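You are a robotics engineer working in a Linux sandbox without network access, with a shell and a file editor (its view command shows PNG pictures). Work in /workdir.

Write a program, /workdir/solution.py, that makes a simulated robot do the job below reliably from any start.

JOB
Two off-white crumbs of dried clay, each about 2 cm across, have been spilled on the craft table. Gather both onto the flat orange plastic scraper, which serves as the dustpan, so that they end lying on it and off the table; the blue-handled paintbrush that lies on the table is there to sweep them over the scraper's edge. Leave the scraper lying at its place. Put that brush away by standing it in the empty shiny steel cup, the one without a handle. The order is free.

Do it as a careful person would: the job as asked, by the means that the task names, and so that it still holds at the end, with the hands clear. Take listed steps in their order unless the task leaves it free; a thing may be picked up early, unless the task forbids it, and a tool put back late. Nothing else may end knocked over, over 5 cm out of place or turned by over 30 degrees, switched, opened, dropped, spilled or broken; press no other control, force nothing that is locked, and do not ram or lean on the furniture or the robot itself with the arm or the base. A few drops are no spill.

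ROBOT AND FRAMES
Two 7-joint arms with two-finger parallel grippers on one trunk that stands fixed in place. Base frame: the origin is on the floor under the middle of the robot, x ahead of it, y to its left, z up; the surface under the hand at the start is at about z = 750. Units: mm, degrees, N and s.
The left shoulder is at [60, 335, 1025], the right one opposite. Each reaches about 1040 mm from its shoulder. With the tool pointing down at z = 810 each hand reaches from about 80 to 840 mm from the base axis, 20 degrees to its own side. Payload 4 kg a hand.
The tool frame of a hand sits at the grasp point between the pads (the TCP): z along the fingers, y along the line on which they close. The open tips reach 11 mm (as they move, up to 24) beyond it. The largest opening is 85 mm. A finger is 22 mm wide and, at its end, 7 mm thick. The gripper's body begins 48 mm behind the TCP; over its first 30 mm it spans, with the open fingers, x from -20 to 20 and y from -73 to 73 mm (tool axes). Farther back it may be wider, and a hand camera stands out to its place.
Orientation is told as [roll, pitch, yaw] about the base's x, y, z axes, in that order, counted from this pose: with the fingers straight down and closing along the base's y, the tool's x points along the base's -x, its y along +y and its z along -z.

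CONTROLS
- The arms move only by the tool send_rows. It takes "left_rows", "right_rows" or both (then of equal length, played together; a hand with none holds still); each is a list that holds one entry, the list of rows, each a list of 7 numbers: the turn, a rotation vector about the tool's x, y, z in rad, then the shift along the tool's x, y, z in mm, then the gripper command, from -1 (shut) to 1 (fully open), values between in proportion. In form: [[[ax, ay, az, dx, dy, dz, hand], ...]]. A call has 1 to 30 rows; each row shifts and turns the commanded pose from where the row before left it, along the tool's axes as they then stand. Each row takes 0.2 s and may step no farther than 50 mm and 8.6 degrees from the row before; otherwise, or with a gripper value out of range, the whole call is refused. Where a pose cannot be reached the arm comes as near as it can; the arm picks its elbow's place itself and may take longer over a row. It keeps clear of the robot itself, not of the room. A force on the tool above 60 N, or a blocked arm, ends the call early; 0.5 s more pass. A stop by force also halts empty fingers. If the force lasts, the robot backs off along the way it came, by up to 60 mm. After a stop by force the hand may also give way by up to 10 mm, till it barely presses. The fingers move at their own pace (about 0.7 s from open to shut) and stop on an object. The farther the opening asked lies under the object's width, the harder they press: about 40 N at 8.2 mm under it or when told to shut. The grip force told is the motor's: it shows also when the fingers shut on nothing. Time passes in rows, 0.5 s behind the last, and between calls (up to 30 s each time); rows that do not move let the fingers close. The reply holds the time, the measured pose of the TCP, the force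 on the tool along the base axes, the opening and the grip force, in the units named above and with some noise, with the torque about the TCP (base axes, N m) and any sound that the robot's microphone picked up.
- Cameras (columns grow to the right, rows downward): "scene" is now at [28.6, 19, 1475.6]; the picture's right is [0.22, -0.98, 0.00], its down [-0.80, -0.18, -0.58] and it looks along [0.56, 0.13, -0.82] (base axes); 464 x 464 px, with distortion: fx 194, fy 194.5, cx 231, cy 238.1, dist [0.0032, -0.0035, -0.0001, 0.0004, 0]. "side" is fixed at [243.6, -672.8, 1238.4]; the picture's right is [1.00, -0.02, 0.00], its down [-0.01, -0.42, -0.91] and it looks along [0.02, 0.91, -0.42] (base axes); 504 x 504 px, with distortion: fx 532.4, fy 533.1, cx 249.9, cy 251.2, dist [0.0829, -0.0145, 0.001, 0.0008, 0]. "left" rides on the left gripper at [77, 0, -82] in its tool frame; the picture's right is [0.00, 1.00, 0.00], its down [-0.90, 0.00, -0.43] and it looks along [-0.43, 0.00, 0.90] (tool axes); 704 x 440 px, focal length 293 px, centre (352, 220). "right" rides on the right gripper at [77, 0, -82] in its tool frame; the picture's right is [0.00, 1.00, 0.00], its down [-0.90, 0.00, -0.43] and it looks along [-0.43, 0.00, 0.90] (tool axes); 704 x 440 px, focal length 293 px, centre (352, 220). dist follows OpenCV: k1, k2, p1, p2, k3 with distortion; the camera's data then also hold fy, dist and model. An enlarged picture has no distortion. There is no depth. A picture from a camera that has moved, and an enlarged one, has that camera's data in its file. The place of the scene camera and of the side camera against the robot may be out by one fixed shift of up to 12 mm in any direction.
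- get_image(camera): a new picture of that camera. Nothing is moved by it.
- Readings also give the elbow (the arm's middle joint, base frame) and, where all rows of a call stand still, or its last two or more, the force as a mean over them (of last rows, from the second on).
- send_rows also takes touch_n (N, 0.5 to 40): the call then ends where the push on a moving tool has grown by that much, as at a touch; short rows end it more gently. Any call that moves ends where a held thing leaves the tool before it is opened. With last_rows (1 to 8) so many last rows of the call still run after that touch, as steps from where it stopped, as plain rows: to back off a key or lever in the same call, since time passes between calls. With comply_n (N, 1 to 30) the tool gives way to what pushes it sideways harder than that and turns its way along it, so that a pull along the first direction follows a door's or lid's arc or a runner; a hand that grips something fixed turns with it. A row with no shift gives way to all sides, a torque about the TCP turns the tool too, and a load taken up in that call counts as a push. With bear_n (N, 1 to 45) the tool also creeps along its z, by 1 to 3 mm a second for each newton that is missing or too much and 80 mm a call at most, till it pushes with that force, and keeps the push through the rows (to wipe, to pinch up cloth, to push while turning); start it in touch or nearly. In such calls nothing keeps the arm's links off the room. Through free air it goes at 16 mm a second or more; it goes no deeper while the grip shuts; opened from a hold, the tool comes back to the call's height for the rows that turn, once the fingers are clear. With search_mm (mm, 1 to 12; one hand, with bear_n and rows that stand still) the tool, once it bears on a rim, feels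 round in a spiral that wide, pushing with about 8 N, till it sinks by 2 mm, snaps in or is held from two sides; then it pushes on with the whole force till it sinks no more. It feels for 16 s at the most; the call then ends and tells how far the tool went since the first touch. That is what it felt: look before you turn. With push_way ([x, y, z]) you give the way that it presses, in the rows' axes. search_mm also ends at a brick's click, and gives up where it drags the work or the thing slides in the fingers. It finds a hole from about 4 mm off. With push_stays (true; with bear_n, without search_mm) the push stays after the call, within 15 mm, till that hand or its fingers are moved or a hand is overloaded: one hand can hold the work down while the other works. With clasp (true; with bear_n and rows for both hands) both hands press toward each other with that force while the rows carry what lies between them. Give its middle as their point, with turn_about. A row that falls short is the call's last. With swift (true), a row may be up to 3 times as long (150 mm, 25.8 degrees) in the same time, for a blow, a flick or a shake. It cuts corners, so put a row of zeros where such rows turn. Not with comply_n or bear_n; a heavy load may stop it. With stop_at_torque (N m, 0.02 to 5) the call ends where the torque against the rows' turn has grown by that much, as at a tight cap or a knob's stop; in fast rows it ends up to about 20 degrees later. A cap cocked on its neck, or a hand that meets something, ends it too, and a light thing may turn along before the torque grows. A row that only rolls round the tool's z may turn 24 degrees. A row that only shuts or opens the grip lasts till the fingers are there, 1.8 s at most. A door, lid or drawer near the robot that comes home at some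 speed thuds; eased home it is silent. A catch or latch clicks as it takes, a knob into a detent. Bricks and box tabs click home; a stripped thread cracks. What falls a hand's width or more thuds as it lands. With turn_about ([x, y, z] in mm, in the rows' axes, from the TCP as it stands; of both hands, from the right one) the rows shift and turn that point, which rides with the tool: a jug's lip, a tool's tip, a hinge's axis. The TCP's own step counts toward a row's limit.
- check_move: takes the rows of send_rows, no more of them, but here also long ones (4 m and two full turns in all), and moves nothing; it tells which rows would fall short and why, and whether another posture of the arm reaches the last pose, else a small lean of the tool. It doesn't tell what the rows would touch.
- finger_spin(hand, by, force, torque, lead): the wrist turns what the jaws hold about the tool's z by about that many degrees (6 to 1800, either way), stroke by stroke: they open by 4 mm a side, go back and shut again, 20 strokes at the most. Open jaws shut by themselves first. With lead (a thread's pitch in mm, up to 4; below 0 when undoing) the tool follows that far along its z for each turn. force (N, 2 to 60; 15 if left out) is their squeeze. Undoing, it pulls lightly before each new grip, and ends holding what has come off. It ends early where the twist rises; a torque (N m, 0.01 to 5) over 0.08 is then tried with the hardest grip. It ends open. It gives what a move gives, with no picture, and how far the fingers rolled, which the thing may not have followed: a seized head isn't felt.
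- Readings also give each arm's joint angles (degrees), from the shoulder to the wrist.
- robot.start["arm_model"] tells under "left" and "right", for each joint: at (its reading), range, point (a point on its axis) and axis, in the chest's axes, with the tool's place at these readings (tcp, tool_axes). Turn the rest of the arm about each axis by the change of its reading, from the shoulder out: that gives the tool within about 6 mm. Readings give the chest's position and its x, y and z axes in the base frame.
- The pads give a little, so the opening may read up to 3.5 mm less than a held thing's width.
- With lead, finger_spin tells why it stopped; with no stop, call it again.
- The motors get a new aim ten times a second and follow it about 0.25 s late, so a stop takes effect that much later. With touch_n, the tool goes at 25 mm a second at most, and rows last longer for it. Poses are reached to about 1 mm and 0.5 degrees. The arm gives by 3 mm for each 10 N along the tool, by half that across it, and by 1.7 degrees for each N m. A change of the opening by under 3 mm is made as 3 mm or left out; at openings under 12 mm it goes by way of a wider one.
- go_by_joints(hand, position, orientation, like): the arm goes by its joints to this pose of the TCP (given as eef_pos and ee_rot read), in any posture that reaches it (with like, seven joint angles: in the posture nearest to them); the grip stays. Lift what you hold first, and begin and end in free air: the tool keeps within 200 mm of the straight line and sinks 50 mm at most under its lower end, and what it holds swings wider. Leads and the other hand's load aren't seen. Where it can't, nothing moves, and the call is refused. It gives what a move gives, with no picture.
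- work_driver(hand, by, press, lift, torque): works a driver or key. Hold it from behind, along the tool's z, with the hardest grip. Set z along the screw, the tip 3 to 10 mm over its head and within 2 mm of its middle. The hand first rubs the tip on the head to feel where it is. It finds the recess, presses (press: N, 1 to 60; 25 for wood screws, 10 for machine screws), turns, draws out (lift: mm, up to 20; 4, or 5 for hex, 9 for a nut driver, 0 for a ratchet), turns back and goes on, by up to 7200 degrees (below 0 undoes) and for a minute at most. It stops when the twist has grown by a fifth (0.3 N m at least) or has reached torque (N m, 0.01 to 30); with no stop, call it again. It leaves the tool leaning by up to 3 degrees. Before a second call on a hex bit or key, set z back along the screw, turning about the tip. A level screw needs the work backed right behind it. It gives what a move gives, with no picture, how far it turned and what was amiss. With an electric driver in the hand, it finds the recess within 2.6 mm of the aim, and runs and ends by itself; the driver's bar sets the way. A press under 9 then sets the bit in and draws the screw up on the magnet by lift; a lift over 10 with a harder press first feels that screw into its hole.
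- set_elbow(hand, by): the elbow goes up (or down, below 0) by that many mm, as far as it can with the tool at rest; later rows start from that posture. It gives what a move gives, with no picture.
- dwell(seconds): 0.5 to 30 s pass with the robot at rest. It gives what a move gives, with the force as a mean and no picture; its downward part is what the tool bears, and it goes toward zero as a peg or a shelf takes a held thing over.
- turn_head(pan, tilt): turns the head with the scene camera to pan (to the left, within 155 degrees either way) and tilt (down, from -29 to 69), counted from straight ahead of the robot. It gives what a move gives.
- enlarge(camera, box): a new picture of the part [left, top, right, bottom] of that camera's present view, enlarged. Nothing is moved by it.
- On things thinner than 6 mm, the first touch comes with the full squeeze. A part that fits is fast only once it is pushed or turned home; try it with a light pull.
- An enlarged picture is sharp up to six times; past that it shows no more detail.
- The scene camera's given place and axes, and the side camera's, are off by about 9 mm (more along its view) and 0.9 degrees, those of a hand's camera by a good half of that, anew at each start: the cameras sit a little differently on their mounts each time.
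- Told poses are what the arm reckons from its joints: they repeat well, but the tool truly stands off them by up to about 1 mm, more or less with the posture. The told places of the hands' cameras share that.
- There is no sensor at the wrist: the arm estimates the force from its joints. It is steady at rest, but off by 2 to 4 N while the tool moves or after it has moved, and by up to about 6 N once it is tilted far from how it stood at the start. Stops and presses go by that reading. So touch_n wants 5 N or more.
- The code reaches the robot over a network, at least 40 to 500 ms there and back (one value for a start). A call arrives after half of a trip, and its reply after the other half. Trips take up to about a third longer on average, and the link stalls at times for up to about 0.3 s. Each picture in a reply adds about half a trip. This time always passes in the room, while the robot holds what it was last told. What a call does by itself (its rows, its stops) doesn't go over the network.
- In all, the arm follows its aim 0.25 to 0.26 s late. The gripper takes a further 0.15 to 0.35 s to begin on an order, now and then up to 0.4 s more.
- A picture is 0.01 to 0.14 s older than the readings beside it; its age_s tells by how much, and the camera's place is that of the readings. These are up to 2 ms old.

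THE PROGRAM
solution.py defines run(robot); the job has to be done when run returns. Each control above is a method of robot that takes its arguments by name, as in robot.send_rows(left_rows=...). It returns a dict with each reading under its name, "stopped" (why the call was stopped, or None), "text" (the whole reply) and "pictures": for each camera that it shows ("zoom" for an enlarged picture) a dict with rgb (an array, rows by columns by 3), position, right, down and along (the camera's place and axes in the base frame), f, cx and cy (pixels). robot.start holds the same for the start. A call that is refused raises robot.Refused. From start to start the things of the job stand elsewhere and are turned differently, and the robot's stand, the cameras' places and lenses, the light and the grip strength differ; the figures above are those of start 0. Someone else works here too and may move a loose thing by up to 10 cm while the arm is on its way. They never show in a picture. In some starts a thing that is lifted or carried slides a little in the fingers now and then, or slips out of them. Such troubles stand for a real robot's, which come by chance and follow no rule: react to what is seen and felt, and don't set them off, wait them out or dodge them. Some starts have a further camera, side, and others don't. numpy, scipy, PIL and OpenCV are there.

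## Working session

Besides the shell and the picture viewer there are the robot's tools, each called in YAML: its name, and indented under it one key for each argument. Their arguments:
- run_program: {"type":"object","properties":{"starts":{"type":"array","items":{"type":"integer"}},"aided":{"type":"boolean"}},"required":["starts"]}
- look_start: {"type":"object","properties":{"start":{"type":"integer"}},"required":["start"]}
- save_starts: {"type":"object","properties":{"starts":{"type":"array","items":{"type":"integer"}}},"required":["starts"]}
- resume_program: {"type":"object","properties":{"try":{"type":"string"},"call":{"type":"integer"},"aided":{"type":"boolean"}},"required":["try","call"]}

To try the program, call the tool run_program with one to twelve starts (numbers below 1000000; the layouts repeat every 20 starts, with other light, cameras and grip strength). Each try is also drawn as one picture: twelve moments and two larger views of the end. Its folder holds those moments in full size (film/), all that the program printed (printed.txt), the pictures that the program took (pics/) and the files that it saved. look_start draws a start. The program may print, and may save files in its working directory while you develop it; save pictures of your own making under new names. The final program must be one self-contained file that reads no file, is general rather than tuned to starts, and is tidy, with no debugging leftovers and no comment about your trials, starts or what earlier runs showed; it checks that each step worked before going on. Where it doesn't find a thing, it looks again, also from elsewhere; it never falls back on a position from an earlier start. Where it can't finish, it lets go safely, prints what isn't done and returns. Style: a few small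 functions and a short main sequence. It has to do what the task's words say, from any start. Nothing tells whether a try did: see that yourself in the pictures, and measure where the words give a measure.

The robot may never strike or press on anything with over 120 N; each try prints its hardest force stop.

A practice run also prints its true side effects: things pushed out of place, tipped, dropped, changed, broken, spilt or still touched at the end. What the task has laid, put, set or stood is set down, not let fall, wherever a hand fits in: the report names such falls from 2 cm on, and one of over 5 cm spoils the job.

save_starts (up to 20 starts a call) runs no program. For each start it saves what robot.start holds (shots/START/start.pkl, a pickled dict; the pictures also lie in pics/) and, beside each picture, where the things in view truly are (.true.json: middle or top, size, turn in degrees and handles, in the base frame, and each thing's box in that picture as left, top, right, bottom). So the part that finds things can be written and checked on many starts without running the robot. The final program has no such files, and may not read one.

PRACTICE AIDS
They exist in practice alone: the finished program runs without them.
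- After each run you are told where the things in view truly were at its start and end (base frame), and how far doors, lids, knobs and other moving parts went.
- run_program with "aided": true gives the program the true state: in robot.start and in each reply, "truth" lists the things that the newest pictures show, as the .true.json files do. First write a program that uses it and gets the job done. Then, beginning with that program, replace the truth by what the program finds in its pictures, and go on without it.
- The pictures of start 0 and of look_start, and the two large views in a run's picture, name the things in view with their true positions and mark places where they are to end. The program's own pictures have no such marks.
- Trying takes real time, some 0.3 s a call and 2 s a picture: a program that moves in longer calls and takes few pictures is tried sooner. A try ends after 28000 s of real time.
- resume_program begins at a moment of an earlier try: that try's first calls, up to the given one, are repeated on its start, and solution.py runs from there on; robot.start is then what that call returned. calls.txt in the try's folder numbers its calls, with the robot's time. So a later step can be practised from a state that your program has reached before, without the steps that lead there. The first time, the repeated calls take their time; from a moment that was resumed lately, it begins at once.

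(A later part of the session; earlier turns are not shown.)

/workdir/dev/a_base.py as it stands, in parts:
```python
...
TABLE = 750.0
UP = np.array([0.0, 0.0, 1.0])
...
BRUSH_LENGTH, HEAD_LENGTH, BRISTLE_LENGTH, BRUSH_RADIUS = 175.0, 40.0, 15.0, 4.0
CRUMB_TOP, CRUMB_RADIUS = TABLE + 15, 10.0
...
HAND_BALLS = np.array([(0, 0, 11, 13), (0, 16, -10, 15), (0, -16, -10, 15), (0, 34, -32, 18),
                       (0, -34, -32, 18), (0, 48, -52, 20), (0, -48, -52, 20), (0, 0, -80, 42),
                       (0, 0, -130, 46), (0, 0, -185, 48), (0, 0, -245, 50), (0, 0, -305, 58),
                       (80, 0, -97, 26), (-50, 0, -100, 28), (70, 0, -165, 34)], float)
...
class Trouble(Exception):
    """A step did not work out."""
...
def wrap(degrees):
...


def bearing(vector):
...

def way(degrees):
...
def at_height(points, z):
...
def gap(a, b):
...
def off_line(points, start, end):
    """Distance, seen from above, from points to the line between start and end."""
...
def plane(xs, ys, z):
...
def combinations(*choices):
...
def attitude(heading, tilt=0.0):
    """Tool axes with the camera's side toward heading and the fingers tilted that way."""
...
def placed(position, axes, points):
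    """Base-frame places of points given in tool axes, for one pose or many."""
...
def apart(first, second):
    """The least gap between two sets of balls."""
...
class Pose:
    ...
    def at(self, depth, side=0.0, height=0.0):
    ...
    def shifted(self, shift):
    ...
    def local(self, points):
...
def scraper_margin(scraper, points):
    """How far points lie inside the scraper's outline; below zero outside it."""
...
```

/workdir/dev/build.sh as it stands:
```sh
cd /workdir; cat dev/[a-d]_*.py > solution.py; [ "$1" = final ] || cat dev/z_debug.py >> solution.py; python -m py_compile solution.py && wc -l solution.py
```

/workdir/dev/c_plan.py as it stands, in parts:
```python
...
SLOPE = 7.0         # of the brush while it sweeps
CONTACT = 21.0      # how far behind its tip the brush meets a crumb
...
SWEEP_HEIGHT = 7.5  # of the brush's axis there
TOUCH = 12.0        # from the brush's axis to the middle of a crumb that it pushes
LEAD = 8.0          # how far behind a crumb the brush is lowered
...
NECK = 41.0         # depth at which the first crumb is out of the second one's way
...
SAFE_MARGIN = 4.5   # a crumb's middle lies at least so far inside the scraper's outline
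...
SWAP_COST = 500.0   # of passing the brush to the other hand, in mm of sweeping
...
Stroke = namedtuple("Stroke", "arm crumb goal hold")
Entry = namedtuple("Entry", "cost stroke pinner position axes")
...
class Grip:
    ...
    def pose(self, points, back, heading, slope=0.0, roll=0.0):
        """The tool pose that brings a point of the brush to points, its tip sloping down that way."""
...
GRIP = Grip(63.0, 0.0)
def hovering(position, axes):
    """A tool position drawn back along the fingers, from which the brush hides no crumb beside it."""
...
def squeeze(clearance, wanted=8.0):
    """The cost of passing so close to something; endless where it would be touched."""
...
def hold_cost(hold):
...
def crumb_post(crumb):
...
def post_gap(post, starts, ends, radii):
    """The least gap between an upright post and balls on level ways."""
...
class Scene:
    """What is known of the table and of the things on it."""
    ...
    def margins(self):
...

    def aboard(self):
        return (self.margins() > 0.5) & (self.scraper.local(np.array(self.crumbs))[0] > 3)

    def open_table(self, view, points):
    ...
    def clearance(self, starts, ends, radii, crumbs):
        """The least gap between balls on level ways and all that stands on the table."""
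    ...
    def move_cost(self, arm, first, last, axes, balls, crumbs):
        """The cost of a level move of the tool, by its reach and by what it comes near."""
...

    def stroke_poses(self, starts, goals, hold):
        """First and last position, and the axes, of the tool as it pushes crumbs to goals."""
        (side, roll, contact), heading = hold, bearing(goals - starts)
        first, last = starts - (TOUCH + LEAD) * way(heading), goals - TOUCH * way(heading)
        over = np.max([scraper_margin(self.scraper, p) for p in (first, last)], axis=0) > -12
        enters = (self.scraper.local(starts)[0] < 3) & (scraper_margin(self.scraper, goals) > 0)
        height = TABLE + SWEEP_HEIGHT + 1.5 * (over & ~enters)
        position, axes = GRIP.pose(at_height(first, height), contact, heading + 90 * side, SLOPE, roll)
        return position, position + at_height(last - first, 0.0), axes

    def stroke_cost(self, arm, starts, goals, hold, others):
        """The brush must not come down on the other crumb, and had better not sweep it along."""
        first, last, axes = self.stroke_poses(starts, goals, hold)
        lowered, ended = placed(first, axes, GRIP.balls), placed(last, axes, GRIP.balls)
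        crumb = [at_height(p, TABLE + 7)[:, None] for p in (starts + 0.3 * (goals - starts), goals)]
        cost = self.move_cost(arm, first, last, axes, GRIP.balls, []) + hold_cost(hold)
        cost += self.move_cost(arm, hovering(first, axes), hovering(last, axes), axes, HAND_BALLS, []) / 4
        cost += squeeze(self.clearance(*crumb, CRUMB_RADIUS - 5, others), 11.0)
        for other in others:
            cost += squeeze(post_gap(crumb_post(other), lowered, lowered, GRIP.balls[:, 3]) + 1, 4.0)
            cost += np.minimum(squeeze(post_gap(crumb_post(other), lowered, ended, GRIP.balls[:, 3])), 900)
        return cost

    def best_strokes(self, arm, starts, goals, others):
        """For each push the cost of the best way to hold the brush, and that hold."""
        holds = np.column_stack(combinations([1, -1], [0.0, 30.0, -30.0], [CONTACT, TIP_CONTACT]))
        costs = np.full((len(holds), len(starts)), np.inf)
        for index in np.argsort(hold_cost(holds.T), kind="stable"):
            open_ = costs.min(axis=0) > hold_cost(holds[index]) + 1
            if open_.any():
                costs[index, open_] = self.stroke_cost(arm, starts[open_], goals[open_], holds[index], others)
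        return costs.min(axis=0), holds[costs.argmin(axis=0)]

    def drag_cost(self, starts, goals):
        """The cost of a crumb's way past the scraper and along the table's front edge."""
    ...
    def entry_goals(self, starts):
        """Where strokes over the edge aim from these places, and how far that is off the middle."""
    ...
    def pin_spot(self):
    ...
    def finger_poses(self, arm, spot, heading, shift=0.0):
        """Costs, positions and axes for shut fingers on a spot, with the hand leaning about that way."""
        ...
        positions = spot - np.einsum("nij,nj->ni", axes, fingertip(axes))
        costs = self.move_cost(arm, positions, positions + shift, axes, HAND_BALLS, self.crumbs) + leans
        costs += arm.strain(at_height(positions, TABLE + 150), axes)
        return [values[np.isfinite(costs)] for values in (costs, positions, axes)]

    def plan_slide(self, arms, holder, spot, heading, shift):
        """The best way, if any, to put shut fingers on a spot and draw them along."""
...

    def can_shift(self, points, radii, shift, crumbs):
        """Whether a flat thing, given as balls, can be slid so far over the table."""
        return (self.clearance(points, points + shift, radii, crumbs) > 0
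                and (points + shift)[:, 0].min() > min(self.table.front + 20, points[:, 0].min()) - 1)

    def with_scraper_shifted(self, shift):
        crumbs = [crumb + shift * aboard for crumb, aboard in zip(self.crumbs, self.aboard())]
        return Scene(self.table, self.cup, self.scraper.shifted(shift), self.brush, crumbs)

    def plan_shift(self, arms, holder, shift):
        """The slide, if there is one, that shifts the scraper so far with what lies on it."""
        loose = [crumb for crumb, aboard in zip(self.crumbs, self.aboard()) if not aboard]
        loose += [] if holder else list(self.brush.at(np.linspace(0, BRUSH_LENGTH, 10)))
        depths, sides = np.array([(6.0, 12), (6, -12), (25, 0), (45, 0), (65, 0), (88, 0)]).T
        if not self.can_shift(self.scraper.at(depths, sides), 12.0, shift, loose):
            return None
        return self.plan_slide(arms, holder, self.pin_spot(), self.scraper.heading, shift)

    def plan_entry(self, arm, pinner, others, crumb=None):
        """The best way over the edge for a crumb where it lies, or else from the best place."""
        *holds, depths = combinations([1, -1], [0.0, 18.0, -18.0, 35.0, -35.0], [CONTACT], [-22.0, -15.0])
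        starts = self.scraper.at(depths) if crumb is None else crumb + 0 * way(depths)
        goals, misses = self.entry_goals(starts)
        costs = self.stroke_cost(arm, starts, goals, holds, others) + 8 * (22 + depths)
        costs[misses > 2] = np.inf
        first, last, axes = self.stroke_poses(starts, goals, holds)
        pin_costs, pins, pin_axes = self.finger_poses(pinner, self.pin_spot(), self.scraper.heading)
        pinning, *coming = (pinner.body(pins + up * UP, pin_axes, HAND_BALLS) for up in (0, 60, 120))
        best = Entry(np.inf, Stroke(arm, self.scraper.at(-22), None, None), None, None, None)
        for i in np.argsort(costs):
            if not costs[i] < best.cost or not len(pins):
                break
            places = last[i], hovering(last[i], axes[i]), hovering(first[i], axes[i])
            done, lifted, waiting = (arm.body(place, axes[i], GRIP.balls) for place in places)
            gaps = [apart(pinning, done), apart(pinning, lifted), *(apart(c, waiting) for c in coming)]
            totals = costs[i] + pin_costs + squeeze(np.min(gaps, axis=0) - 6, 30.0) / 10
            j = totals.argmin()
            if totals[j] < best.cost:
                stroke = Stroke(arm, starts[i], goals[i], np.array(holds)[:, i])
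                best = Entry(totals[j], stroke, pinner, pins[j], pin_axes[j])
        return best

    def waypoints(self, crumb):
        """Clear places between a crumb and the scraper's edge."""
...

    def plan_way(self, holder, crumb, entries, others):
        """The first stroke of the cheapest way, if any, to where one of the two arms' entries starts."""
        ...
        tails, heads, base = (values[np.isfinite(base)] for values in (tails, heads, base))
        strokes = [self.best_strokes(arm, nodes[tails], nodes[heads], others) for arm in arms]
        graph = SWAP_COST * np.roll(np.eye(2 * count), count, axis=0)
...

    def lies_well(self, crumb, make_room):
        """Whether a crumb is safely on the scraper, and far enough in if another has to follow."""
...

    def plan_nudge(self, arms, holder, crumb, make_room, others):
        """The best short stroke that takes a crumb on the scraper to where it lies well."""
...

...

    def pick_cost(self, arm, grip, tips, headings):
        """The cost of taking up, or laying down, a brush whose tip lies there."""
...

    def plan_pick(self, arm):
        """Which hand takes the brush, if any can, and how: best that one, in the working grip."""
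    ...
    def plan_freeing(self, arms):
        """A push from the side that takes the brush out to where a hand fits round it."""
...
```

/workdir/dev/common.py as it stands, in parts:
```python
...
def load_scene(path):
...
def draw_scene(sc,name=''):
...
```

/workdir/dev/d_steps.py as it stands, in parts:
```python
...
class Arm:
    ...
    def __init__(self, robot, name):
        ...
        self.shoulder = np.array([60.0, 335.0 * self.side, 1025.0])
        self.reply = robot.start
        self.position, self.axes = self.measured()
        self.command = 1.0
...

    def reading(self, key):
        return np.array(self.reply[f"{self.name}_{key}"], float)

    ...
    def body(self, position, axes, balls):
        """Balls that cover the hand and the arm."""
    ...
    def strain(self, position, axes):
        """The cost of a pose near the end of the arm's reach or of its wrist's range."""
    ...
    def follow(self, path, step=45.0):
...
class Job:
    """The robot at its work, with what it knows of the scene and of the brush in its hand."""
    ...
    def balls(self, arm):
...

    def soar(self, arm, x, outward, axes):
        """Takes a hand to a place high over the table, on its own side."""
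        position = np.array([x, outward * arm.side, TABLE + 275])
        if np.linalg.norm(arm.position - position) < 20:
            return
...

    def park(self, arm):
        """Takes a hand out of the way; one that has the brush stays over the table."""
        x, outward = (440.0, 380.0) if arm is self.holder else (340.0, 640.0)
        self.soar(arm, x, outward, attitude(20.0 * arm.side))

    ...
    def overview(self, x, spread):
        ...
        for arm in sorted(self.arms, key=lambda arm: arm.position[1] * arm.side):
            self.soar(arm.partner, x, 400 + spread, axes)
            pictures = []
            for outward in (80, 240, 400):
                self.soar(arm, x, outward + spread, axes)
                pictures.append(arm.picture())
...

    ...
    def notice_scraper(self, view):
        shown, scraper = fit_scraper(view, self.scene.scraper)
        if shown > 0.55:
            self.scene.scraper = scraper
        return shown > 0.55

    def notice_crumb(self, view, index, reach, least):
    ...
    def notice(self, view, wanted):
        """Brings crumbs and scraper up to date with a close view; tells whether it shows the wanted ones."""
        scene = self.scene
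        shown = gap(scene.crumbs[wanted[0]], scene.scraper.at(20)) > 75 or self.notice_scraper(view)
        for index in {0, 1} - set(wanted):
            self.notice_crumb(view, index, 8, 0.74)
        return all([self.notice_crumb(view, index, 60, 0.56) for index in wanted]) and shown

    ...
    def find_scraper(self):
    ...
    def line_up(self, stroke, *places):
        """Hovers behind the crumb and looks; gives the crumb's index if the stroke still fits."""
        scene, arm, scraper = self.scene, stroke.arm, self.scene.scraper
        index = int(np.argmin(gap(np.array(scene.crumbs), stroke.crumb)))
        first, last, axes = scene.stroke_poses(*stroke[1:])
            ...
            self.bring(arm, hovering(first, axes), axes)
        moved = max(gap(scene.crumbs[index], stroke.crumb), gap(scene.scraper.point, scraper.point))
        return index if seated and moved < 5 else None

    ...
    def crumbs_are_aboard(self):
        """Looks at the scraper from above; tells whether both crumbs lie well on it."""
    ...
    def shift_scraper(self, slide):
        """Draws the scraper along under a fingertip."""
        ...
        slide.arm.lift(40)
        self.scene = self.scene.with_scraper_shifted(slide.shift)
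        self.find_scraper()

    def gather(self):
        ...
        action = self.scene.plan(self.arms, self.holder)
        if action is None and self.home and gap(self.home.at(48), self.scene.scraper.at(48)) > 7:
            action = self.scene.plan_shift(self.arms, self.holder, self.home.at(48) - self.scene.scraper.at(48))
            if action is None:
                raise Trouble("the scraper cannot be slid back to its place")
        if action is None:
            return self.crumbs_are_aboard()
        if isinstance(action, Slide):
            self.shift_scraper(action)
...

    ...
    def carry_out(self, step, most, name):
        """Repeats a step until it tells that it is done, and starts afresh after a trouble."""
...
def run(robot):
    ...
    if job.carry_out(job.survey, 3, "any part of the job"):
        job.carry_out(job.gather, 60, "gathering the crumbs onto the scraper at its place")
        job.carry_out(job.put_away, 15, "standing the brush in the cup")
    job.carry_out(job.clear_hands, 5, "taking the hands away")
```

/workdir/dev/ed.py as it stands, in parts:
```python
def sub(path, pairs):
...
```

```bash
cd /workdir && rm -rf old && mkdir old && cp dev/[a-dz]_*.py old/ && cat > dev/p1.py <<'EOF'
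exec(open('dev/ed.py').read())
cut(P,'    def stroke_poses(','    def best_strokes(','''    def stroke_poses(self, starts, goals, hold):
        """First and last position, and the axes, of the tool as it pushes crumbs to goals."""
        (side, roll, contact), heading = hold, bearing(goals - starts)
        first, last = starts - (TOUCH + LEAD) * way(heading), goals - TOUCH * way(heading)
        enters = (self.scraper.local(starts)[0] < 3) & (scraper_margin(self.scraper, goals) > 0)
        height = TABLE + SWEEP_HEIGHT + 1.5 * (self.passes_scraper(starts, goals, hold) & ~enters)
        position, axes = GRIP.pose(at_height(first, height), contact, heading + 90 * side, SLOPE, roll)
        return position, position + at_height(last - first, 0.0), axes

    def passes_scraper(self, starts, goals, hold):
        """Whether the brush's head goes over the scraper in a stroke."""
        heading = bearing(goals - starts)
        line = np.linspace(starts - (TOUCH + LEAD) * way(heading), goals - TOUCH * way(heading), 6)
        tips = line + np.asarray(hold[2])[..., None] * way(heading + 90 * hold[0])
        return scraper_margin(self.scraper, np.concatenate([line, tips])).max(axis=0) > -7

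    def stroke_cost(self, arm, starts, goals, hold, other):
        """The other crumb must not be touched; the brush may at worst sweep it along the table."""
        first, last, axes = self.stroke_poses(starts, goals, hold)
        lowered, ended = placed(first, axes, GRIP.balls), placed(last, axes, GRIP.balls)
        crumb = [at_height(p, TABLE + 7)[:, None] for p in (starts + 0.3 * (goals - starts), goals)]
        landing, passing = (squeeze(post_gap(crumb_post(other), lowered, ends, GRIP.balls[:, 3]) + 1, 6.0)
                            for ends in (lowered, ended))
        return (self.move_cost(arm, first, last, axes, GRIP.balls, []) + hold_cost(hold)
                + self.move_cost(arm, hovering(first, axes), hovering(last, axes), axes, HAND_BALLS, []) / 4
                + squeeze(post_gap(crumb_post(other), lowered[:, :3], ended[:, :3], HAND_BALLS[:3, 3]), 0.0)
                + squeeze(self.clearance(*crumb, CRUMB_RADIUS - 5, [other]), 11.0)
                + landing + np.minimum(passing, np.inf if self.is_aboard(other) else 900)
                + 20 * self.passes_scraper(starts, goals, hold))

''')
sub(P,[('''    def aboard(self):
        return (self.margins() > 0.5) & (self.scraper.local(np.array(self.crumbs))[0] > 3)
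''','''    def is_aboard(self, crumb):
        return scraper_margin(self.scraper, crumb) > 0.5 and self.scraper.local(crumb)[0] > 3

    def loose_crumbs(self):
        return [crumb for crumb in self.crumbs if not self.is_aboard(crumb)]

    def move_scraper(self, pose):
        """Takes note that the scraper lies elsewhere now, with what is on it."""
        self.crumbs = [pose.at(*self.scraper.local(crumb)) if self.is_aboard(crumb) else crumb
                       for crumb in self.crumbs]
        self.scraper = pose
'''),
('''def best_strokes(self, arm, starts, goals, others)''','''def best_strokes(self, arm, starts, goals, other)'''),
('''holds[index], others)''','''holds[index], other)'''),
('''        costs = self.move_cost(arm, positions, positions + shift, axes, HAND_BALLS, self.crumbs) + leans
        costs += arm.strain(at_height(positions, TABLE + 150), axes)
''','''        costs = np.maximum(self.move_cost(arm, positions, positions, axes, HAND_BALLS, self.crumbs),
                           self.move_cost(arm, positions, positions + shift, axes, HAND_BALLS, self.loose_crumbs()))
        costs += leans + arm.strain(at_height(positions, TABLE + 150), axes)
'''),
])
cut(P,'    def can_shift(','    def waypoints(','''    def can_shift(self, points, radii, shift, crumbs):
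        """Whether a flat thing, given as balls, can be slid so far over the table."""
        before, during = (self.clearance(points, ends, radii, crumbs) for ends in (points, points + shift))
        return (during > min(before - 1, 0)
                and (points + shift)[:, 0].min() > min(self.table.front + 20, points[:, 0].min()) - 1)

    def plan_shift(self, arms, holder, shift):
        """The slide, if there is one, that shifts the scraper so far with what lies on it."""
        loose = self.loose_crumbs() + ([] if holder else list(self.brush.at(np.linspace(0, BRUSH_LENGTH, 10))))
        depths, sides = np.array([(6.0, 12), (6, -12), (25, 0), (45, 0), (65, 0), (88, 0)]).T
        if not self.can_shift(self.scraper.at(depths, sides), 12.0, shift, loose):
            return None
        return self.plan_slide(arms, holder, self.pin_spot(), self.scraper.heading, shift)

    def plan_entry(self, arm, pinner, other, crumb=None):
        """The best way over the edge for a crumb where it lies, or else from the best place."""
        *holds, depths = combinations([1, -1], [0.0, 18.0, -18.0, 35.0, -35.0], [CONTACT], [-22.0, -15.0])
        starts = self.scraper.at(depths) if crumb is None else crumb + 0 * way(depths)
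        goals, misses = self.entry_goals(starts)
        costs = self.stroke_cost(arm, starts, goals, holds, other) + 8 * (22 + depths)
        costs[misses > 2] = np.inf
        first, last, axes = self.stroke_poses(starts, goals, holds)
        pin_costs, pins, pin_axes = self.finger_poses(pinner, self.pin_spot(), self.scraper.heading)
        approach = [pins, pins + 60 * UP, *np.linspace(pins + 120 * UP, pinner.rest, 6)[:3]]
        pinning, *coming = (pinner.body(place, pin_axes, HAND_BALLS) for place in approach)
        best = Entry(np.inf, Stroke(arm, self.scraper.at(-22), None, None), None, None, None)
        for i in np.argsort(costs):
            if not costs[i] < best.cost or not len(pins):
                break
            places = last[i], hovering(last[i], axes[i]), hovering(first[i], axes[i])
            done, lifted, waiting = (arm.body(place, axes[i], GRIP.balls) for place in places)
            gaps = [apart(pinning, done), apart(pinning, lifted), *(apart(c, waiting) for c in coming)]
            totals = costs[i] + pin_costs + squeeze(np.min(gaps, axis=0) - 6, 30.0) / 10
            j = totals.argmin()
            if totals[j] < best.cost:
                stroke = Stroke(arm, starts[i], goals[i], np.array(holds)[:, i])
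                best = Entry(totals[j], stroke, pinner, pins[j], pin_axes[j])
        return best

''')
cut(P,'    def waypoints(','    def plan_way(','''    def is_free(self, places):
        """Whether a crumb could be left at these places."""
        return ((self.table.room(places) > 18) & (scraper_margin(self.scraper, places) < -18)
                & (places[:, 0] > self.table.front + 18))

    def waypoints(self, crumb):
        """Free places round a crumb, and between it and the scraper's edge."""
        grid = plane(np.arange(self.table.front + 24, 700, 36.0), np.arange(-468.0, 469, 36.0), TABLE)
        grid, edge = grid.reshape(-1, 3), self.scraper.point
        beside = self.scraper.at(*combinations([-26.0, -44.0], [-48.0, 48.0]))
        grid = np.vstack([beside, grid[gap(grid, crumb) + gap(grid, edge) < gap(crumb, edge) + 190],
                          at_height(crumb, TABLE) + 30 * way(np.arange(0.0, 360, 20))])
        return grid[self.is_free(grid) & (gap(grid, crumb) > 18)]

''')
sub(P,[('def plan_way(self, holder, crumb, entries, others)','def plan_way(self, holder, crumb, entries, other)'),
('nodes[heads], others) for arm','nodes[heads], other) for arm')])
cut(P,'    def plan_nudge(','    def pick_cost(','''    def single_stroke(self, arms, holder, crumb, other, goals, base):
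        """The best stroke, if there is one, to any of some goals that have costs of their own."""
        options = []
        for arm in arms:
            costs, holds = self.best_strokes(arm, np.broadcast_to(crumb, goals.shape), goals, other)
            costs += base + SWAP_COST * (holder not in (arm, None))
            i = costs.argmin()
            options.append((costs[i], Stroke(arm, crumb, goals[i], holds[i])))
        cost, stroke = min(options, key=lambda option: option[0])
        return stroke if np.isfinite(cost) else None

    def plan_nudge(self, arms, holder, crumb, other):
        """A short stroke that takes a crumb on the scraper to where it lies well."""
        depths, sides = combinations(np.arange(9.0, 62, 2), [-8.0, -4.0, 0.0, 4.0, 8.0])
        goals = self.scraper.at(depths, sides)
        passed = crumb + np.linspace(0.3, 1, 5)[:, None, None] * (goals - crumb)
        base = 2 * gap(crumb, goals) if self.is_aboard(other) else 4 * np.abs(depths - NECK) + 150 * (depths < NECK)
        base += 3 * squeeze(scraper_margin(self.scraper, goals) - 6.5, 4.0)
        base += squeeze(scraper_margin(self.scraper, passed).min(axis=0) + 3, 11.0)
        base[gap(crumb, goals) < 3] = np.inf
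        return self.single_stroke(arms, holder, crumb, other, goals, base)

    def plan_sweep(self, arms, holder, crumb, other, dearest=450):
        """The next stroke or entry for a crumb on the table."""
        pairs = sorted((arms, arms[::-1]), key=lambda pair: pair[0] is not holder)
        entries = [self.plan_entry(*pair, other) for pair in pairs]
        least = min(entry.cost for entry in entries)
        if least > dearest:
            return None
        for pair in pairs:
            entry = self.plan_entry(*pair, other, crumb)
            if entry.cost < least + SWAP_COST / 2:
                return entry
        return self.plan_way(holder, crumb, entries, other)

    def plan_parting(self, arms, holder, crumb, other):
        """A stroke that takes a crumb away from the other one and from the scraper, if it crowds them."""
        def room(places):
            return np.minimum(gap(places, other), -scraper_margin(self.scraper, places))

        lengths, headings = combinations([30.0, 50.0, 75.0], np.arange(0.0, 360, 15))
        goals = at_height(crumb, TABLE) + lengths[:, None] * way(headings)
        base = lengths + self.drag_cost(crumb, goals) + squeeze(room(goals) - room(crumb) - 12, 25.0)
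        base[~self.is_free(goals) | (room(crumb) > 45)] = np.inf
        return self.single_stroke(arms, holder, crumb, other, goals, base)

    def plan_room(self, arms, holder, crumb, other):
        """The shortest slide of the scraper after which a crumb can be swept onto it."""
        shifts = self.scraper.at(*combinations([0.0, 25.0, 45.0, 70.0], [0.0, 35.0, -35.0, 70.0, -70.0]))
        for shift in sorted(shifts[1:] - self.scraper.point, key=np.linalg.norm):
            after = Scene(self.table, self.cup, self.scraper, self.brush, [crumb, other])
            after.move_scraper(self.scraper.shifted(shift))
            slide = self.plan_shift(arms, holder, shift)
            if slide and after.plan_sweep(arms, holder, *after.crumbs, 170):
                return slide
        return None

    def plan(self, arms, holder):
        """The next stroke, entry or slide; None once both crumbs lie well on the scraper."""
        near, far = sorted(self.crumbs, key=lambda crumb: gap(crumb, self.scraper.at(-22)))
        pairs = [pair for pair in ((near, far), (far, near)) if not self.lies_well(*pair)]
        aboard = [pair for pair in pairs if self.is_aboard(pair[0])]
        loose = [pair for pair in pairs if not self.is_aboard(pair[0])]
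        for planner, cases in ((self.plan_nudge, aboard), (self.plan_sweep, loose),
                               (self.plan_parting, loose), (self.plan_room, loose)):
            for crumb, other in cases:
                action = planner(arms, holder, crumb, other)
                if action:
                    return action
        if pairs:
            raise Trouble("there is no clear way from a crumb to its place on the scraper")
        return None

''')
cut(P,'    def lies_well(','    def single_stroke(','''    def lies_well(self, crumb, other):
        """Whether a crumb is safely on the scraper, and far enough in if the other has yet to follow."""
        depth, margin = self.scraper.local(crumb)[0], scraper_margin(self.scraper, crumb)
        return margin > SAFE_MARGIN if self.is_aboard(other) else margin > SAFE_MARGIN - 1 and depth > NECK - 6

''')
sub(D,[('''        self.reply = robot.start
        self.position''','''        self.rest = np.array([340.0, 640.0 * self.side, HIGH])
        self.reply = robot.start
        self.position'''),
('''    def soar(self, arm, x, outward, axes):
        """Takes a hand to a place high over the table, on its own side."""
        position = np.array([x, outward * arm.side, TABLE + 275])
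''','''    def soar(self, arm, position, axes):
        """Takes a hand to a place high over the table."""
'''),
('''        x, outward = (440.0, 380.0) if arm is self.holder else (340.0, 640.0)
        self.soar(arm, x, outward, attitude(20.0 * arm.side))''','''        self.soar(arm, arm.aloft(440.0, 380.0) if arm is self.holder else arm.rest, attitude(20.0 * arm.side))'''),
('self.soar(arm.partner, x, 400 + spread, axes)','self.soar(arm.partner, arm.partner.aloft(x, 400 + spread), axes)'),
('self.soar(arm, x, outward + spread, axes)','self.soar(arm, arm.aloft(x, outward + spread), axes)'),
('np.array([340.0, 640.0 * self.side, HIGH])','self.aloft(340.0, 640.0)'),
('''    def reading(self, key):''','''    def aloft(self, x, outward):
        """A place high over the table, on this arm's side."""
        return np.array([x, outward * self.side, TABLE + 275])

    def reading(self, key):'''),
('''        if shown > 0.55:
            self.scene.scraper = scraper
        return shown > 0.55''','''        if shown > 0.55:
            self.scene.move_scraper(scraper)
        return shown > 0.55'''),
('''        scene = self.scene
        shown = gap(scene.crumbs[wanted[0]], scene.scraper.at(20)) > 75 or self.notice_scraper(view)
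        for index in {0, 1} - set(wanted):
            self.notice_crumb(view, index, 8, 0.74)
''','''        shown = self.scene.margins()[wanted].max() < -55 or self.notice_scraper(view)
        for index in {0, 1} - set(wanted):
            if gap(*self.scene.crumbs) < 75:
                self.notice_crumb(view, index, 12, 0.74)
'''),
('''        moved = max(gap(scene.crumbs[index], stroke.crumb), gap(scene.scraper.point, scraper.point))
        return index if seated and moved < 5 else None''','''        moved = max(gap(scene.crumbs[index], stroke.crumb), gap(scene.scraper.point, scraper.point))
        return index if seated and moved < 5 and len(scene.loose_crumbs()) == loose else None'''),
('''        scene, arm, scraper = self.scene, stroke.arm, self.scene.scraper
''','''        scene, arm = self.scene, stroke.arm
        scraper, loose = scene.scraper, len(scene.loose_crumbs())
'''),
('''        self.scene = self.scene.with_scraper_shifted(slide.shift)
        self.find_scraper()
''','''        self.scene.move_scraper(self.scene.scraper.shifted(slide.shift))
        self.find_scraper()

    def return_scraper(self):
        """Whether the scraper lies at its place; if not, takes a step toward that."""
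        scene = self.scene
        if self.home is None or gap(self.home.at(48), scene.scraper.at(48)) < 7:
            return True
        slide = scene.plan_shift(self.arms, self.holder, self.home.at(48) - scene.scraper.at(48))
        if slide is None:
            raise Trouble("the scraper cannot be slid back to its place")
        self.shift_scraper(slide)
        return False
'''),
('''        if action is None and self.home and gap(self.home.at(48), self.scene.scraper.at(48)) > 7:
            action = self.scene.plan_shift(self.arms, self.holder, self.home.at(48) - self.scene.scraper.at(48))
            if action is None:
                raise Trouble("the scraper cannot be slid back to its place")
        if action is None:
            return self.crumbs_are_aboard()
''','''        if action is None:
            return self.return_scraper() and self.crumbs_are_aboard()
'''),
('''        job.carry_out(job.gather, 60, "gathering the crumbs onto the scraper at its place")
''','''        if not job.carry_out(job.gather, 80, "gathering the crumbs onto the scraper"):
            job.carry_out(job.return_scraper, 5, "leaving the scraper at its place")
'''),
])
EOF
python dev/p1.py && cat dev/ed.py && cat > dev/sim.py <<'EOF'
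# ideal-dynamics dry run of the planner
exec(open('/workdir/dev/common.py').read())
import time
def scenes():
    S={}
    for f in sorted(glob.glob('/workdir/runs/02[3-9]*/scene.pkl')+glob.glob('/workdir/runs/0[3-9]*/scene.pkl')):
        n=int(f.split('start')[1].split('/')[0])
        if 'resum' not in f: S.setdefault(n%20,f)
    return dict(sorted(S.items()))
def dry(sc,holder=None,most=24):
    job=Job(FakeRobot); out=[]; t0=time.time(); home=sc.scraper; ok=False
    holder=holder if holder is None else job.arms[holder]
    try:
      for k in range(most):
        a=sc.plan(job.arms,holder)
        if a is None:
            ok=gap(home.point,sc.scraper.point)<7 or bool(sc.plan_shift(job.arms,holder,home.point-sc.scraper.point))
            if not ok: out.append('NORETURN')
            break
        if isinstance(a,Slide): out.append('<%s %d,%d>'%(a.arm.name[0],*a.shift[:2])); sc.move_scraper(sc.scraper.shifted(a.shift)); continue
        s=a.stroke if isinstance(a,Entry) else a
        if holder is None:
            if not sc.plan_pick(s.arm):
                q=sc.plan_freeing(job.arms); out.append('{%s %d,%d}'%(q.arm.name[0],*q.shift[:2])); sc.brush=sc.brush.shifted(q.shift*(1-12/np.linalg.norm(q.shift)))
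            h,g=sc.plan_pick(s.arm); out.append('(%s %.0f/%.0f)'%(h.name[0],g.reach,g.angle))
        if holder is not s.arm: out.append('['+s.arm.name[0]+']'); holder=s.arm
        i=int(np.argmin([gap(c,s.crumb) for c in sc.crumbs]))
        c=sc.stroke_cost(s.arm,s.crumb[None],s.goal[None],s.hold,sc.crumbs[1-i])[0]
        out.append(('E%d'%a.cost if isinstance(a,Entry) else '.')+('/%d'%s.hold[1] if s.hold[1] else '')+'t'*bool(s.hold[2]<15)+'!'*bool(c>880))
        sc.crumbs[i]=sc.scraper.at(15,1) if isinstance(a,Entry) else s.goal
    except Trouble as e: out.append(str(e)[:20])
    return ok,'%.1fs '%((time.time()-t0)/(k+1))+''.join(out)
if __name__=='__main__' and sys.argv[0].endswith('sim.py'):
    for n,f in scenes().items(): print(n,*dry(load_scene(f)))
EOF
python dev/sim.py
```

```text
def sub(path, pairs):
    s=open(path).read()
    for a,b in pairs:
        assert s.count(a)==1,(path,a,s.count(a))
        s=s.replace(a,b)
    open(path,'w').write(s)
def cut(path, start, end, new):
    s=open(path).read(); i=s.index(start); j=s.index(end,i) if end else len(s)
    open(path,'w').write(s[:i]+new+s[j:])
A,B,P,D,Z=['/workdir/dev/'+n+'.py' for n in ('a_base','b_see','c_plan','d_steps','z_debug')]
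0 True 1.7s (r 63/0)[r]...E157...../30E169
1 True 1.6s (r 63/0)[r].../-30E261/-35./30.../30./-30E273/-35
2 True 0.8s {l -42,-8}(l 63/0)[l]....E74.....E86
3 True 1.2s (r 140/20)[r]....E84.....E96
4 True 0.9s (r 115/0)[r]..E163....../30E175
5 True 1.0s (r 63/0)[r]..E74...E86
6 True 0.7s (r 115/0)[l]..E69....E81
7 True 0.5s (l 63/0)[l]../30E128/-35./-30./30./-30.../-30E139/-35
8 True 1.2s (r 63/0)[r].E78..E90
9 True 0.9s (r 63/0)[r]..E86...E98
10 True 0.9s (r 87/0)[l]..E83../-30...E95
11 True 0.5s (r 63/0)[r].E248/-18...E254/-18
13 True 1.1s (r 63/0)[r].E75.....E87
14 True 0.8s (r 63/0)[r].E94/18.....E105/18
15 True 0.7s (l 63/0)[l]../30E111/-35./-30.../-30E123/-35
16 True 0.9s <l -69,10>(r 115/0)[r]./-30..E92../30...E104
17 True 0.3s (r 63/0)[r].E216/-35../30..E228/-35
18 True 1.3s (r 63/0)[r]..E90../30.E102
19 True 1.3s (r 63/0)[r]....E68../-30.....E80
```

```bash
cd /workdir && cat > dev/sim2.py <<'EOF'
import os; os.environ['OMP_NUM_THREADS']=os.environ['OPENBLAS_NUM_THREADS']='1'
exec(open('/workdir/dev/sim.py').read())
from multiprocessing import Pool
def make(n,f,seed):
    r=np.random.default_rng(seed*100+n); sc=load_scene(f); S=sc.scraper; kind=seed%5
    def stray():
        while 1:
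            p=S.at(r.uniform(-25,75),r.uniform(-55,55),7)
            if -32<scraper_margin(S,p)<-8 and sc.table.room(p)>10 and p[0]>sc.table.front+8 and gap(p,sc.cup)>52: return p
    def marginal():
        while 1:
            p=S.at(r.uniform(3,28),r.uniform(-25,25),7)
            if -3<scraper_margin(S,p)<5: return p
    neck=S.at(r.uniform(36,46),r.uniform(-2,2),7)
    while 1:
        cr=[[neck,stray()],[sc.crumbs[0],stray()],[stray(),stray()],[neck,marginal()],[neck,stray()]][kind]
        if gap(*cr)>19: break
    sc.crumbs=cr
    job=Job(FakeRobot); h=int(np.argmin([sc.plan_entry(a,a.partner,S.at(41)).cost for a in job.arms]))
    return sc,h
def one(a):
    sc,h=make(*a); d=' '.join('(%d,%d)'%sc.scraper.local(c) for c in sc.crumbs)
    ok,t=dry(sc,h); return a[0],a[2],ok,d,t
if __name__=='__main__' and sys.argv[0].endswith('sim2.py'):
    lo,hi=int(sys.argv[1]),int(sys.argv[2])
    res=Pool(2).map(one,[(n,f,s) for n,f in scenes().items() if n!=16 for s in range(lo,hi)],1)
    pickle.dump(res,open('/workdir/dev/sim2.pkl','wb'))
    print(sum(r[2] for r in res),len(res),'soft',sum('!' in r[4] for r in res),'slides',sum('<' in r[4] for r in res),'swaps',sum('[' in r[4] for r in res))
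    for r in res:
        if not r[2] or '!' in r[4] or '<' in r[4]: print(*r)
EOF
time python dev/sim2.py 0 10
```

```text
177 180 soft 1 slides 0 swaps 6
7 2 True (-24,24) (-12,3) 0.5s ./-30t./-30./-30t!E145/-35./-30./30./-30./-30E139/-35
7 7 False (-18,-17) (-2,54) 1.9s ./30E128/-35./-30./30./-30there is no clear wa
17 1 False (-43,11) (61,-20) 0.4s .E261/-35.there is no clear wa
18 7 False (10,42) (39,16) 1.5s ..E90.....there is no clear wa
real	8m41.604s
user	13m37.560s
sys	2m46.958s
```

```bash
cd /workdir && cat > dev/p2.py <<'EOF'
exec(open('dev/ed.py').read())
cut(P,'    def plan(self','    def pick_cost(','''    def plan(self, arms, holder):
        """The next stroke, entry or slide; None once both crumbs lie well on the scraper."""
        near, far = sorted(self.crumbs, key=lambda crumb: gap(crumb, self.scraper.at(-22)))
        both = (near, far), (far, near)
        loose = [pair for pair in both if not self.is_aboard(pair[0])]
        astray = [pair for pair in both if self.is_aboard(pair[0]) and not self.lies_well(*pair)]
        if not loose and not astray:
            return None
        for planner, pairs in ((self.plan_parting, astray and loose), (self.plan_nudge, astray),
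                               (self.plan_sweep, loose), (self.plan_parting, loose),
                               (self.plan_room, loose), (self.plan_parting, both)):
            for crumb, other in pairs:
                action = planner(arms, holder, crumb, other)
                if action:
                    return action
        raise Trouble("there is no clear way from a crumb to its place on the scraper")

''')
EOF
python dev/p2.py; cat > dev/t24.py <<'EOF'
exec(open('/workdir/dev/sim2.py').read())
for n,s in ((7,7),(17,1),(18,7)):
    sc,h=make(n,scenes()[n],s); print(dry(sc,h),[np.round(sc.scraper.local(c)) for c in sc.crumbs],sc.table.room(np.array(sc.crumbs)),sc.crumbs)
ims=[draw_scene(load_scene(f),str(n))[:, 30:-30] for n,f in scenes().items()]
ims+=[ims[0]*0]*(20-len(ims))
cv2.imwrite('pics/t21.png',cv2.resize(np.vstack([np.hstack(ims[i:i+5]) for i in range(0,20,5)]),None,fx=.7,fy=.7,interpolation=cv2.INTER_AREA))
EOF
python dev/t24.py
```

```text
(False, '1.4s ./30E128/-35./-30./30./-30./30./-30./30E128/-35./-30./30./-30./30./-30./30E128/-35./-30./30./-30./30./-30./30E128/-35./-30') [array([17.,  4.]), array([-2., 54.])] [58.8 12. ] [array([ 588.7, -214. ,  750. ]), array([ 634. , -184.3,  757. ])]
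(np.True_, '0.2s .E261/-35../-30t../-30t.E228/-35') [array([41.,  0.]), array([15.,  1.])] [ 80.  103.1] [array([493.8, -44.1, 750. ]), array([468.1, -40.2, 750. ])]
(np.True_, '0.8s ..E90.t...E102') [array([41.,  0.]), array([15.,  1.])] [262. 238.] [array([ 392.6, -203. ,  750. ]), array([ 417. , -212.1,  750. ])]
```

View /workdir/pics/t21.png

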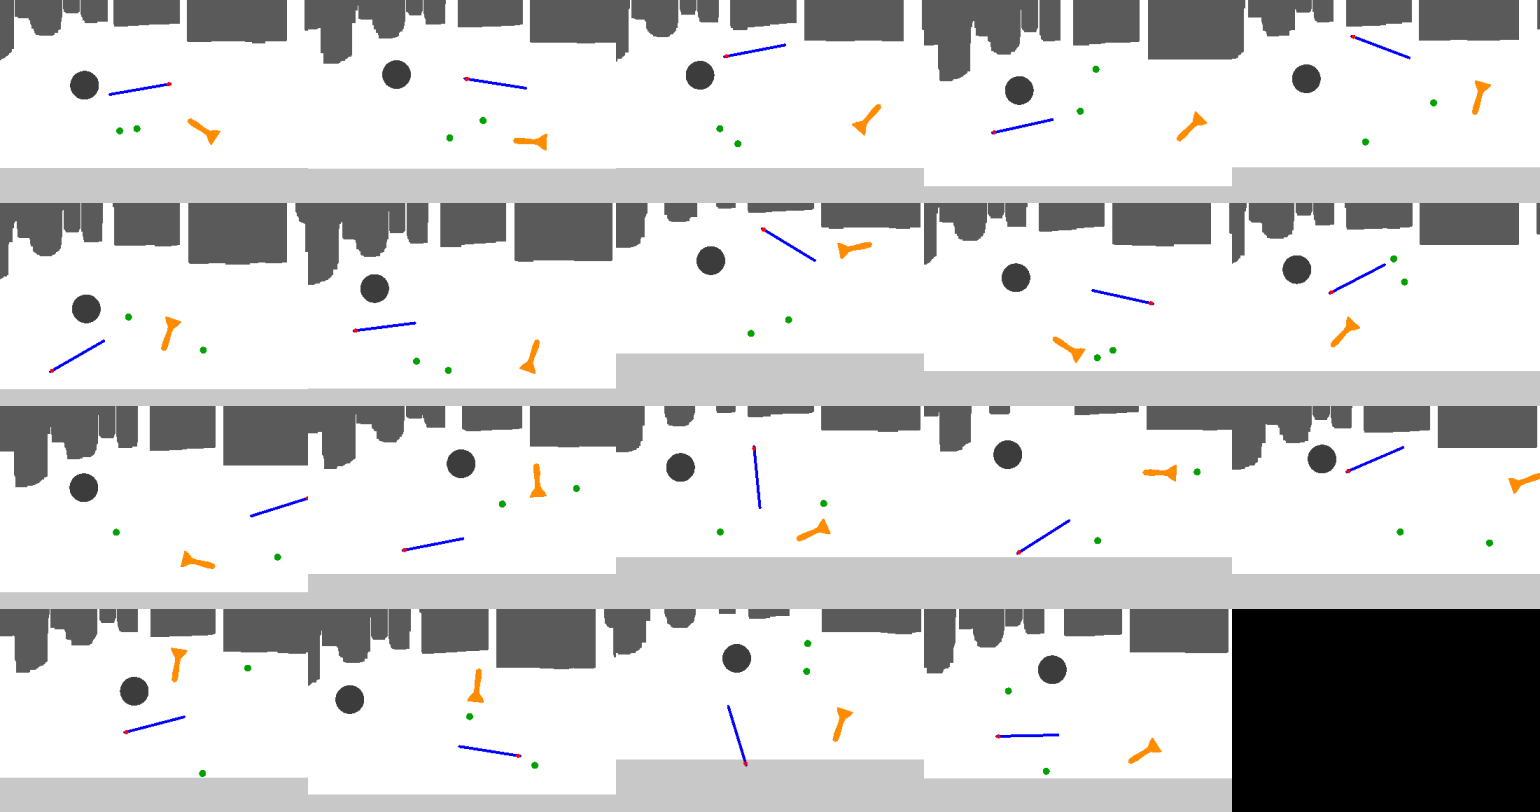

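```bash
cd /workdir && cat > dev/p3.py <<'EOF'
exec(open('dev/ed.py').read())
sub(P,[('''                               (self.plan_sweep, loose), (self.plan_parting, loose),
                               (self.plan_room, loose), (self.plan_parting, both)):''','''                               (self.plan_sweep, loose), (self.plan_parting, loose), (self.plan_room, loose)):''')])
EOF
python dev/p3.py; cat > dev/t25.py <<'EOF'
exec(open('/workdir/dev/sim.py').read())
for n,f in scenes().items():
    sc=load_scene(f); F=sc.table.front; c=np.array(sc.crumbs); s=sc.scraper.at(48); b=sc.brush.at(87); line=sc.brush.at(np.linspace(0,175,20))
    print('%2d F%d'%(n,F),'cr',' '.join('%3d,%4d r%3d'%(p[0]-F,p[1],sc.table.room(p)) for p in c),'| scr %3d,%4d h%4d r%3d'%(s[0]-F,s[1],wrap(sc.scraper.heading),sc.table.room(s)),'| br %3d,%4d h%4d'%(b[0]-F,b[1],wrap(sc.brush.heading)),'| cup %3d,%3d'%(sc.cup[0]-F,sc.cup[1]),'| gaps cc%3d cs%3d cb%3d ccup%3d'%(gap(*c),-sc.margins().max(),off_line(c,line[0],line[-1]).min(),gap(c,sc.cup).min()))
EOF
python dev/t25.py; python - <<'EOF'
import json,glob
j=json.load(open(sorted(glob.glob('/workdir/shots/14/pics/*scene.true.json'))[0]))
L=j if isinstance(j,list) else j.get('things') or list(j.values())[0]
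for t in L:
    if t.get('centre') and t['centre'][0]<800: print(t['name'],[round(v) for v in t['centre']],[round(v) for v in t['size']],end='; ')
EOF
```

```text
 0 F240 cr 111,  47 r285 105,  96 r298 | scr 110,-138 h  56 r250 | br 224,  38 h -80 | cup 235,197 | gaps cc 49 cs147 cb107 ccup164
 1 F238 cr 136, -61 r260  86,  33 r321 | scr  76,-195 h  87 r284 | br 242, -96 h  81 | cup 268,186 | gaps cc107 cs102 cb110 ccup236
 2 F240 cr 111, 142 r289  68,  90 r326 | scr 143,-283 h -41 r220 | br 333,  41 h 100 | cup 263,198 | gaps cc 67 cs329 cb205 ccup162
 3 F188 cr 333, -52 r 71 213,  -7 r188 | scr 163,-319 h 134 r198 | br 170, 156 h 102 | cup 272,166 | gaps cc127 cs289 cb 83 ccup184
 4 F242 cr 183,-137 r178  71,  57 r323 | scr 195,-265 h 164 r166 | br 342,  14 h  69 | cup 251,226 | gaps cc224 cs115 cb146 ccup246
 5 F188 cr 205,  71 r204 110,-141 r248 | scr 154, -42 h 161 r216 | br  93, 218 h 119 | cup 228,192 | gaps cc233 cs100 cb 98 ccup123
 6 F190 cr  50,  38 r354  76, 128 r322 | scr  93,-202 h -18 r268 | br 174, 220 h  97 | cup 284,248 | gaps cc 94 cs202 cb108 ccup239
 7 F290 cr  95, -54 r282  56,  53 r346 | scr 301,-245 h -77 r 58 | br 309, -54 h  58 | cup 264,167 | gaps cc114 cs228 cb184 ccup237
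 8 F240 cr  36, -56 r333  57,-100 r303 | scr  67,  30 h  56 r318 | br 210,-128 h-102 | cup 265,176 | gaps cc 49 cs 41 cb154 ccup326
 9 F240 cr 319, -23 r 84 253, -53 r115 | scr 103, 122 h 137 r302 | br 262,  80 h 117 | cup 288,253 | gaps cc 72 cs181 cb 31 ccup278
10 F188 cr 170, 106 r230  99,-354 r262 | scr  83,-128 h-104 r292 | br 242,-362 h -72 | cup 297,199 | gaps cc465 cs179 cb134 ccup157
11 F240 cr 198,-116 r181 243,-328 r118 | scr 266,-216 h   3 r 98 | br  83,  81 h 101 | cup 314,  1 | gaps cc216 cs 77 cb149 ccup164
13 F288 cr  71, 141 r321 152,-154 r210 | scr  68,-121 h 114 r299 | br 227,  36 h   5 | cup 255,254 | gaps cc306 cs 42 cb132 ccup216
14 F288 cr  46, -57 r345 242,-341 r122 | scr 240,-234 h  88 r124 | br  56,  97 h 122 | cup 291,199 | gaps cc345 cs 59 cb 99 ccup355
15 F240 cr 119, -41 r261  87,-296 r272 | scr 266,-403 h -70 r 94 | br 326,  30 h 113 | cup 327,181 | gaps cc256 cs156 cb218 ccup305
16 F238 cr 311,-269 r 46  11,-139 r359 | scr 319, -66 h 171 r 84 | br 150,  -2 h 104 | cup 245, 55 | gaps cc327 cs156 cb169 ccup305
17 F190 cr 221, -23 r157  82,-209 r280 | scr 310, -44 h  -6 r 75 | br 122, -79 h -98 | cup 270,319 | gaps cc232 cs 43 cb 50 ccup346
18 F290 cr 330,-108 r 53 250,-105 r122 | scr  95,-200 h 161 r268 | br  67,  92 h-163 | cup 287, 94 | gaps cc 79 cs134 cb245 ccup203
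19 F236 cr 248, 197 r133  19,  89 r382 | scr  70,-186 h 122 r290 | br 121, 143 h  91 | cup 309, 72 | gaps cc252 cs236 cb102 ccup139
blue paintbrush [345, 95, 754] [175, 9, 8]; clay crumb [333, -60, 757] [20, 19, 14]; orange plastic scraper [529, -231, 751] [97, 48, 2]; clay crumb [531, -343, 756] [17, 17, 12]; steel tool cup [582, 200, 795] [82, 80, 90]; patterned mug [620, 364, 797] [119, 83, 95]; Traceback (most recent call last):
  File "<stdin>", line 5, in <module>
KeyError: 'size'
```

```bash
cd /workdir && cat > dev/sim3.py <<'EOF'
import os; os.environ['OMP_NUM_THREADS']=os.environ['OPENBLAS_NUM_THREADS']='1'
exec(open('/workdir/dev/sim.py').read())
from multiprocessing import Pool
SC=list(scenes().items())[:19]
def make(seed):
    r=np.random.default_rng(seed); sc=load_scene(SC[seed%19][1]); T=sc.table; F=T.front
    def pt(x0,x1,y0,y1,z=TABLE): return np.array([F+r.uniform(x0,x1),r.uniform(y0,y1),z])
    while 1:
        cup=pt(225,330,0,320,CUP_TOP)
        if T.room(cup)>60: break
    while 1:
        h=r.uniform(0,360); S=Pose(pt(55,330,-410,150)-48*way(h),h); o=S.at(np.array([0,0,48,97]),np.array([24,-24,0,0]))
        if T.room(o).min()>18 and o[:,0].min()>F+12 and gap(o,cup).min()>70: break
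    while 1:
        h=r.uniform(0,360); Bq=Pose(pt(50,345,-370,230)-87*way(h),h); o=Bq.at(np.linspace(0,175,15))
        if T.room(o).min()>14 and o[:,0].min()>F+6 and gap(o,cup).min()>62 and scraper_margin(S,o).max()<-25: break
    cr=[]
    while len(cr)<2:
        p=pt(12,340,-360,210,757)
        if T.room(p)>28 and gap(p,cup)>75 and scraper_margin(S,p)<-35 and gap(o,p).min()>28 and all(gap(p,c)>40 for c in cr): cr.append(p)
    return Scene(T,cup,S,Bq,cr)
def one(seed):
    sc=make(seed); ok,t=dry(sc,None,30)
    job=Job(FakeRobot)
    if not np.isfinite(min(sc.plan_stand(a)[0] for a in job.arms)): ok=False; t+=' NOSTAND'
    return seed,ok,t
if __name__=='__main__' and sys.argv[0].endswith('sim3.py'):
    seeds=range(int(sys.argv[1]),int(sys.argv[2])) if len(sys.argv)==3 and ',' not in sys.argv[1] else eval(sys.argv[1])
    res=Pool(2).map(one,seeds,1)
    pickle.dump(res,open('/workdir/dev/sim3.pkl','wb'))
    print(sum(r[1] for r in res),len(res),'soft',sum('!' in r[2] for r in res),'slides',sum('<' in r[2] for r in res),'swaps',sum(r[2].count('[')>1 for r in res),'roll35',sum('35' in ''.join(x[-3:] for x in r[2].replace('.','E').split('E')) for r in res))
    for r in res:
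        if not r[1]: print(*r)
EOF
(time python dev/sim3.py 0 190) > dev/sim3.out 2>&1 &
cd /workdir && cat > dev/y_variants.py <<'EOF'


# ======== development: entry variants
import random as _random, time as _time
_random.seed(_time.time_ns())
_V = {'long': [(4.0, -3.0), (17.0, 3.0), (35.0, 4.5)], 'low': [(4.0, -3.0), (17.0, 0.5), (31.0, 2.0)], 'flat': [(4.0, -3.0), (33.0, -0.5)]}
_roll = Job.roll_over_edge
def _roll2(self, stroke, crumb):
    global RISE
    k = _random.choice(list(_V)); RISE = _V[k]; _log('   VARIANT', k)
    return _roll(self, stroke, crumb)
Job.roll_over_edge = _roll2
EOF
sh dev/build.sh && cat dev/y_variants.py >> solution.py && python -c "import solution"
```

```text
1592 solution.py
```

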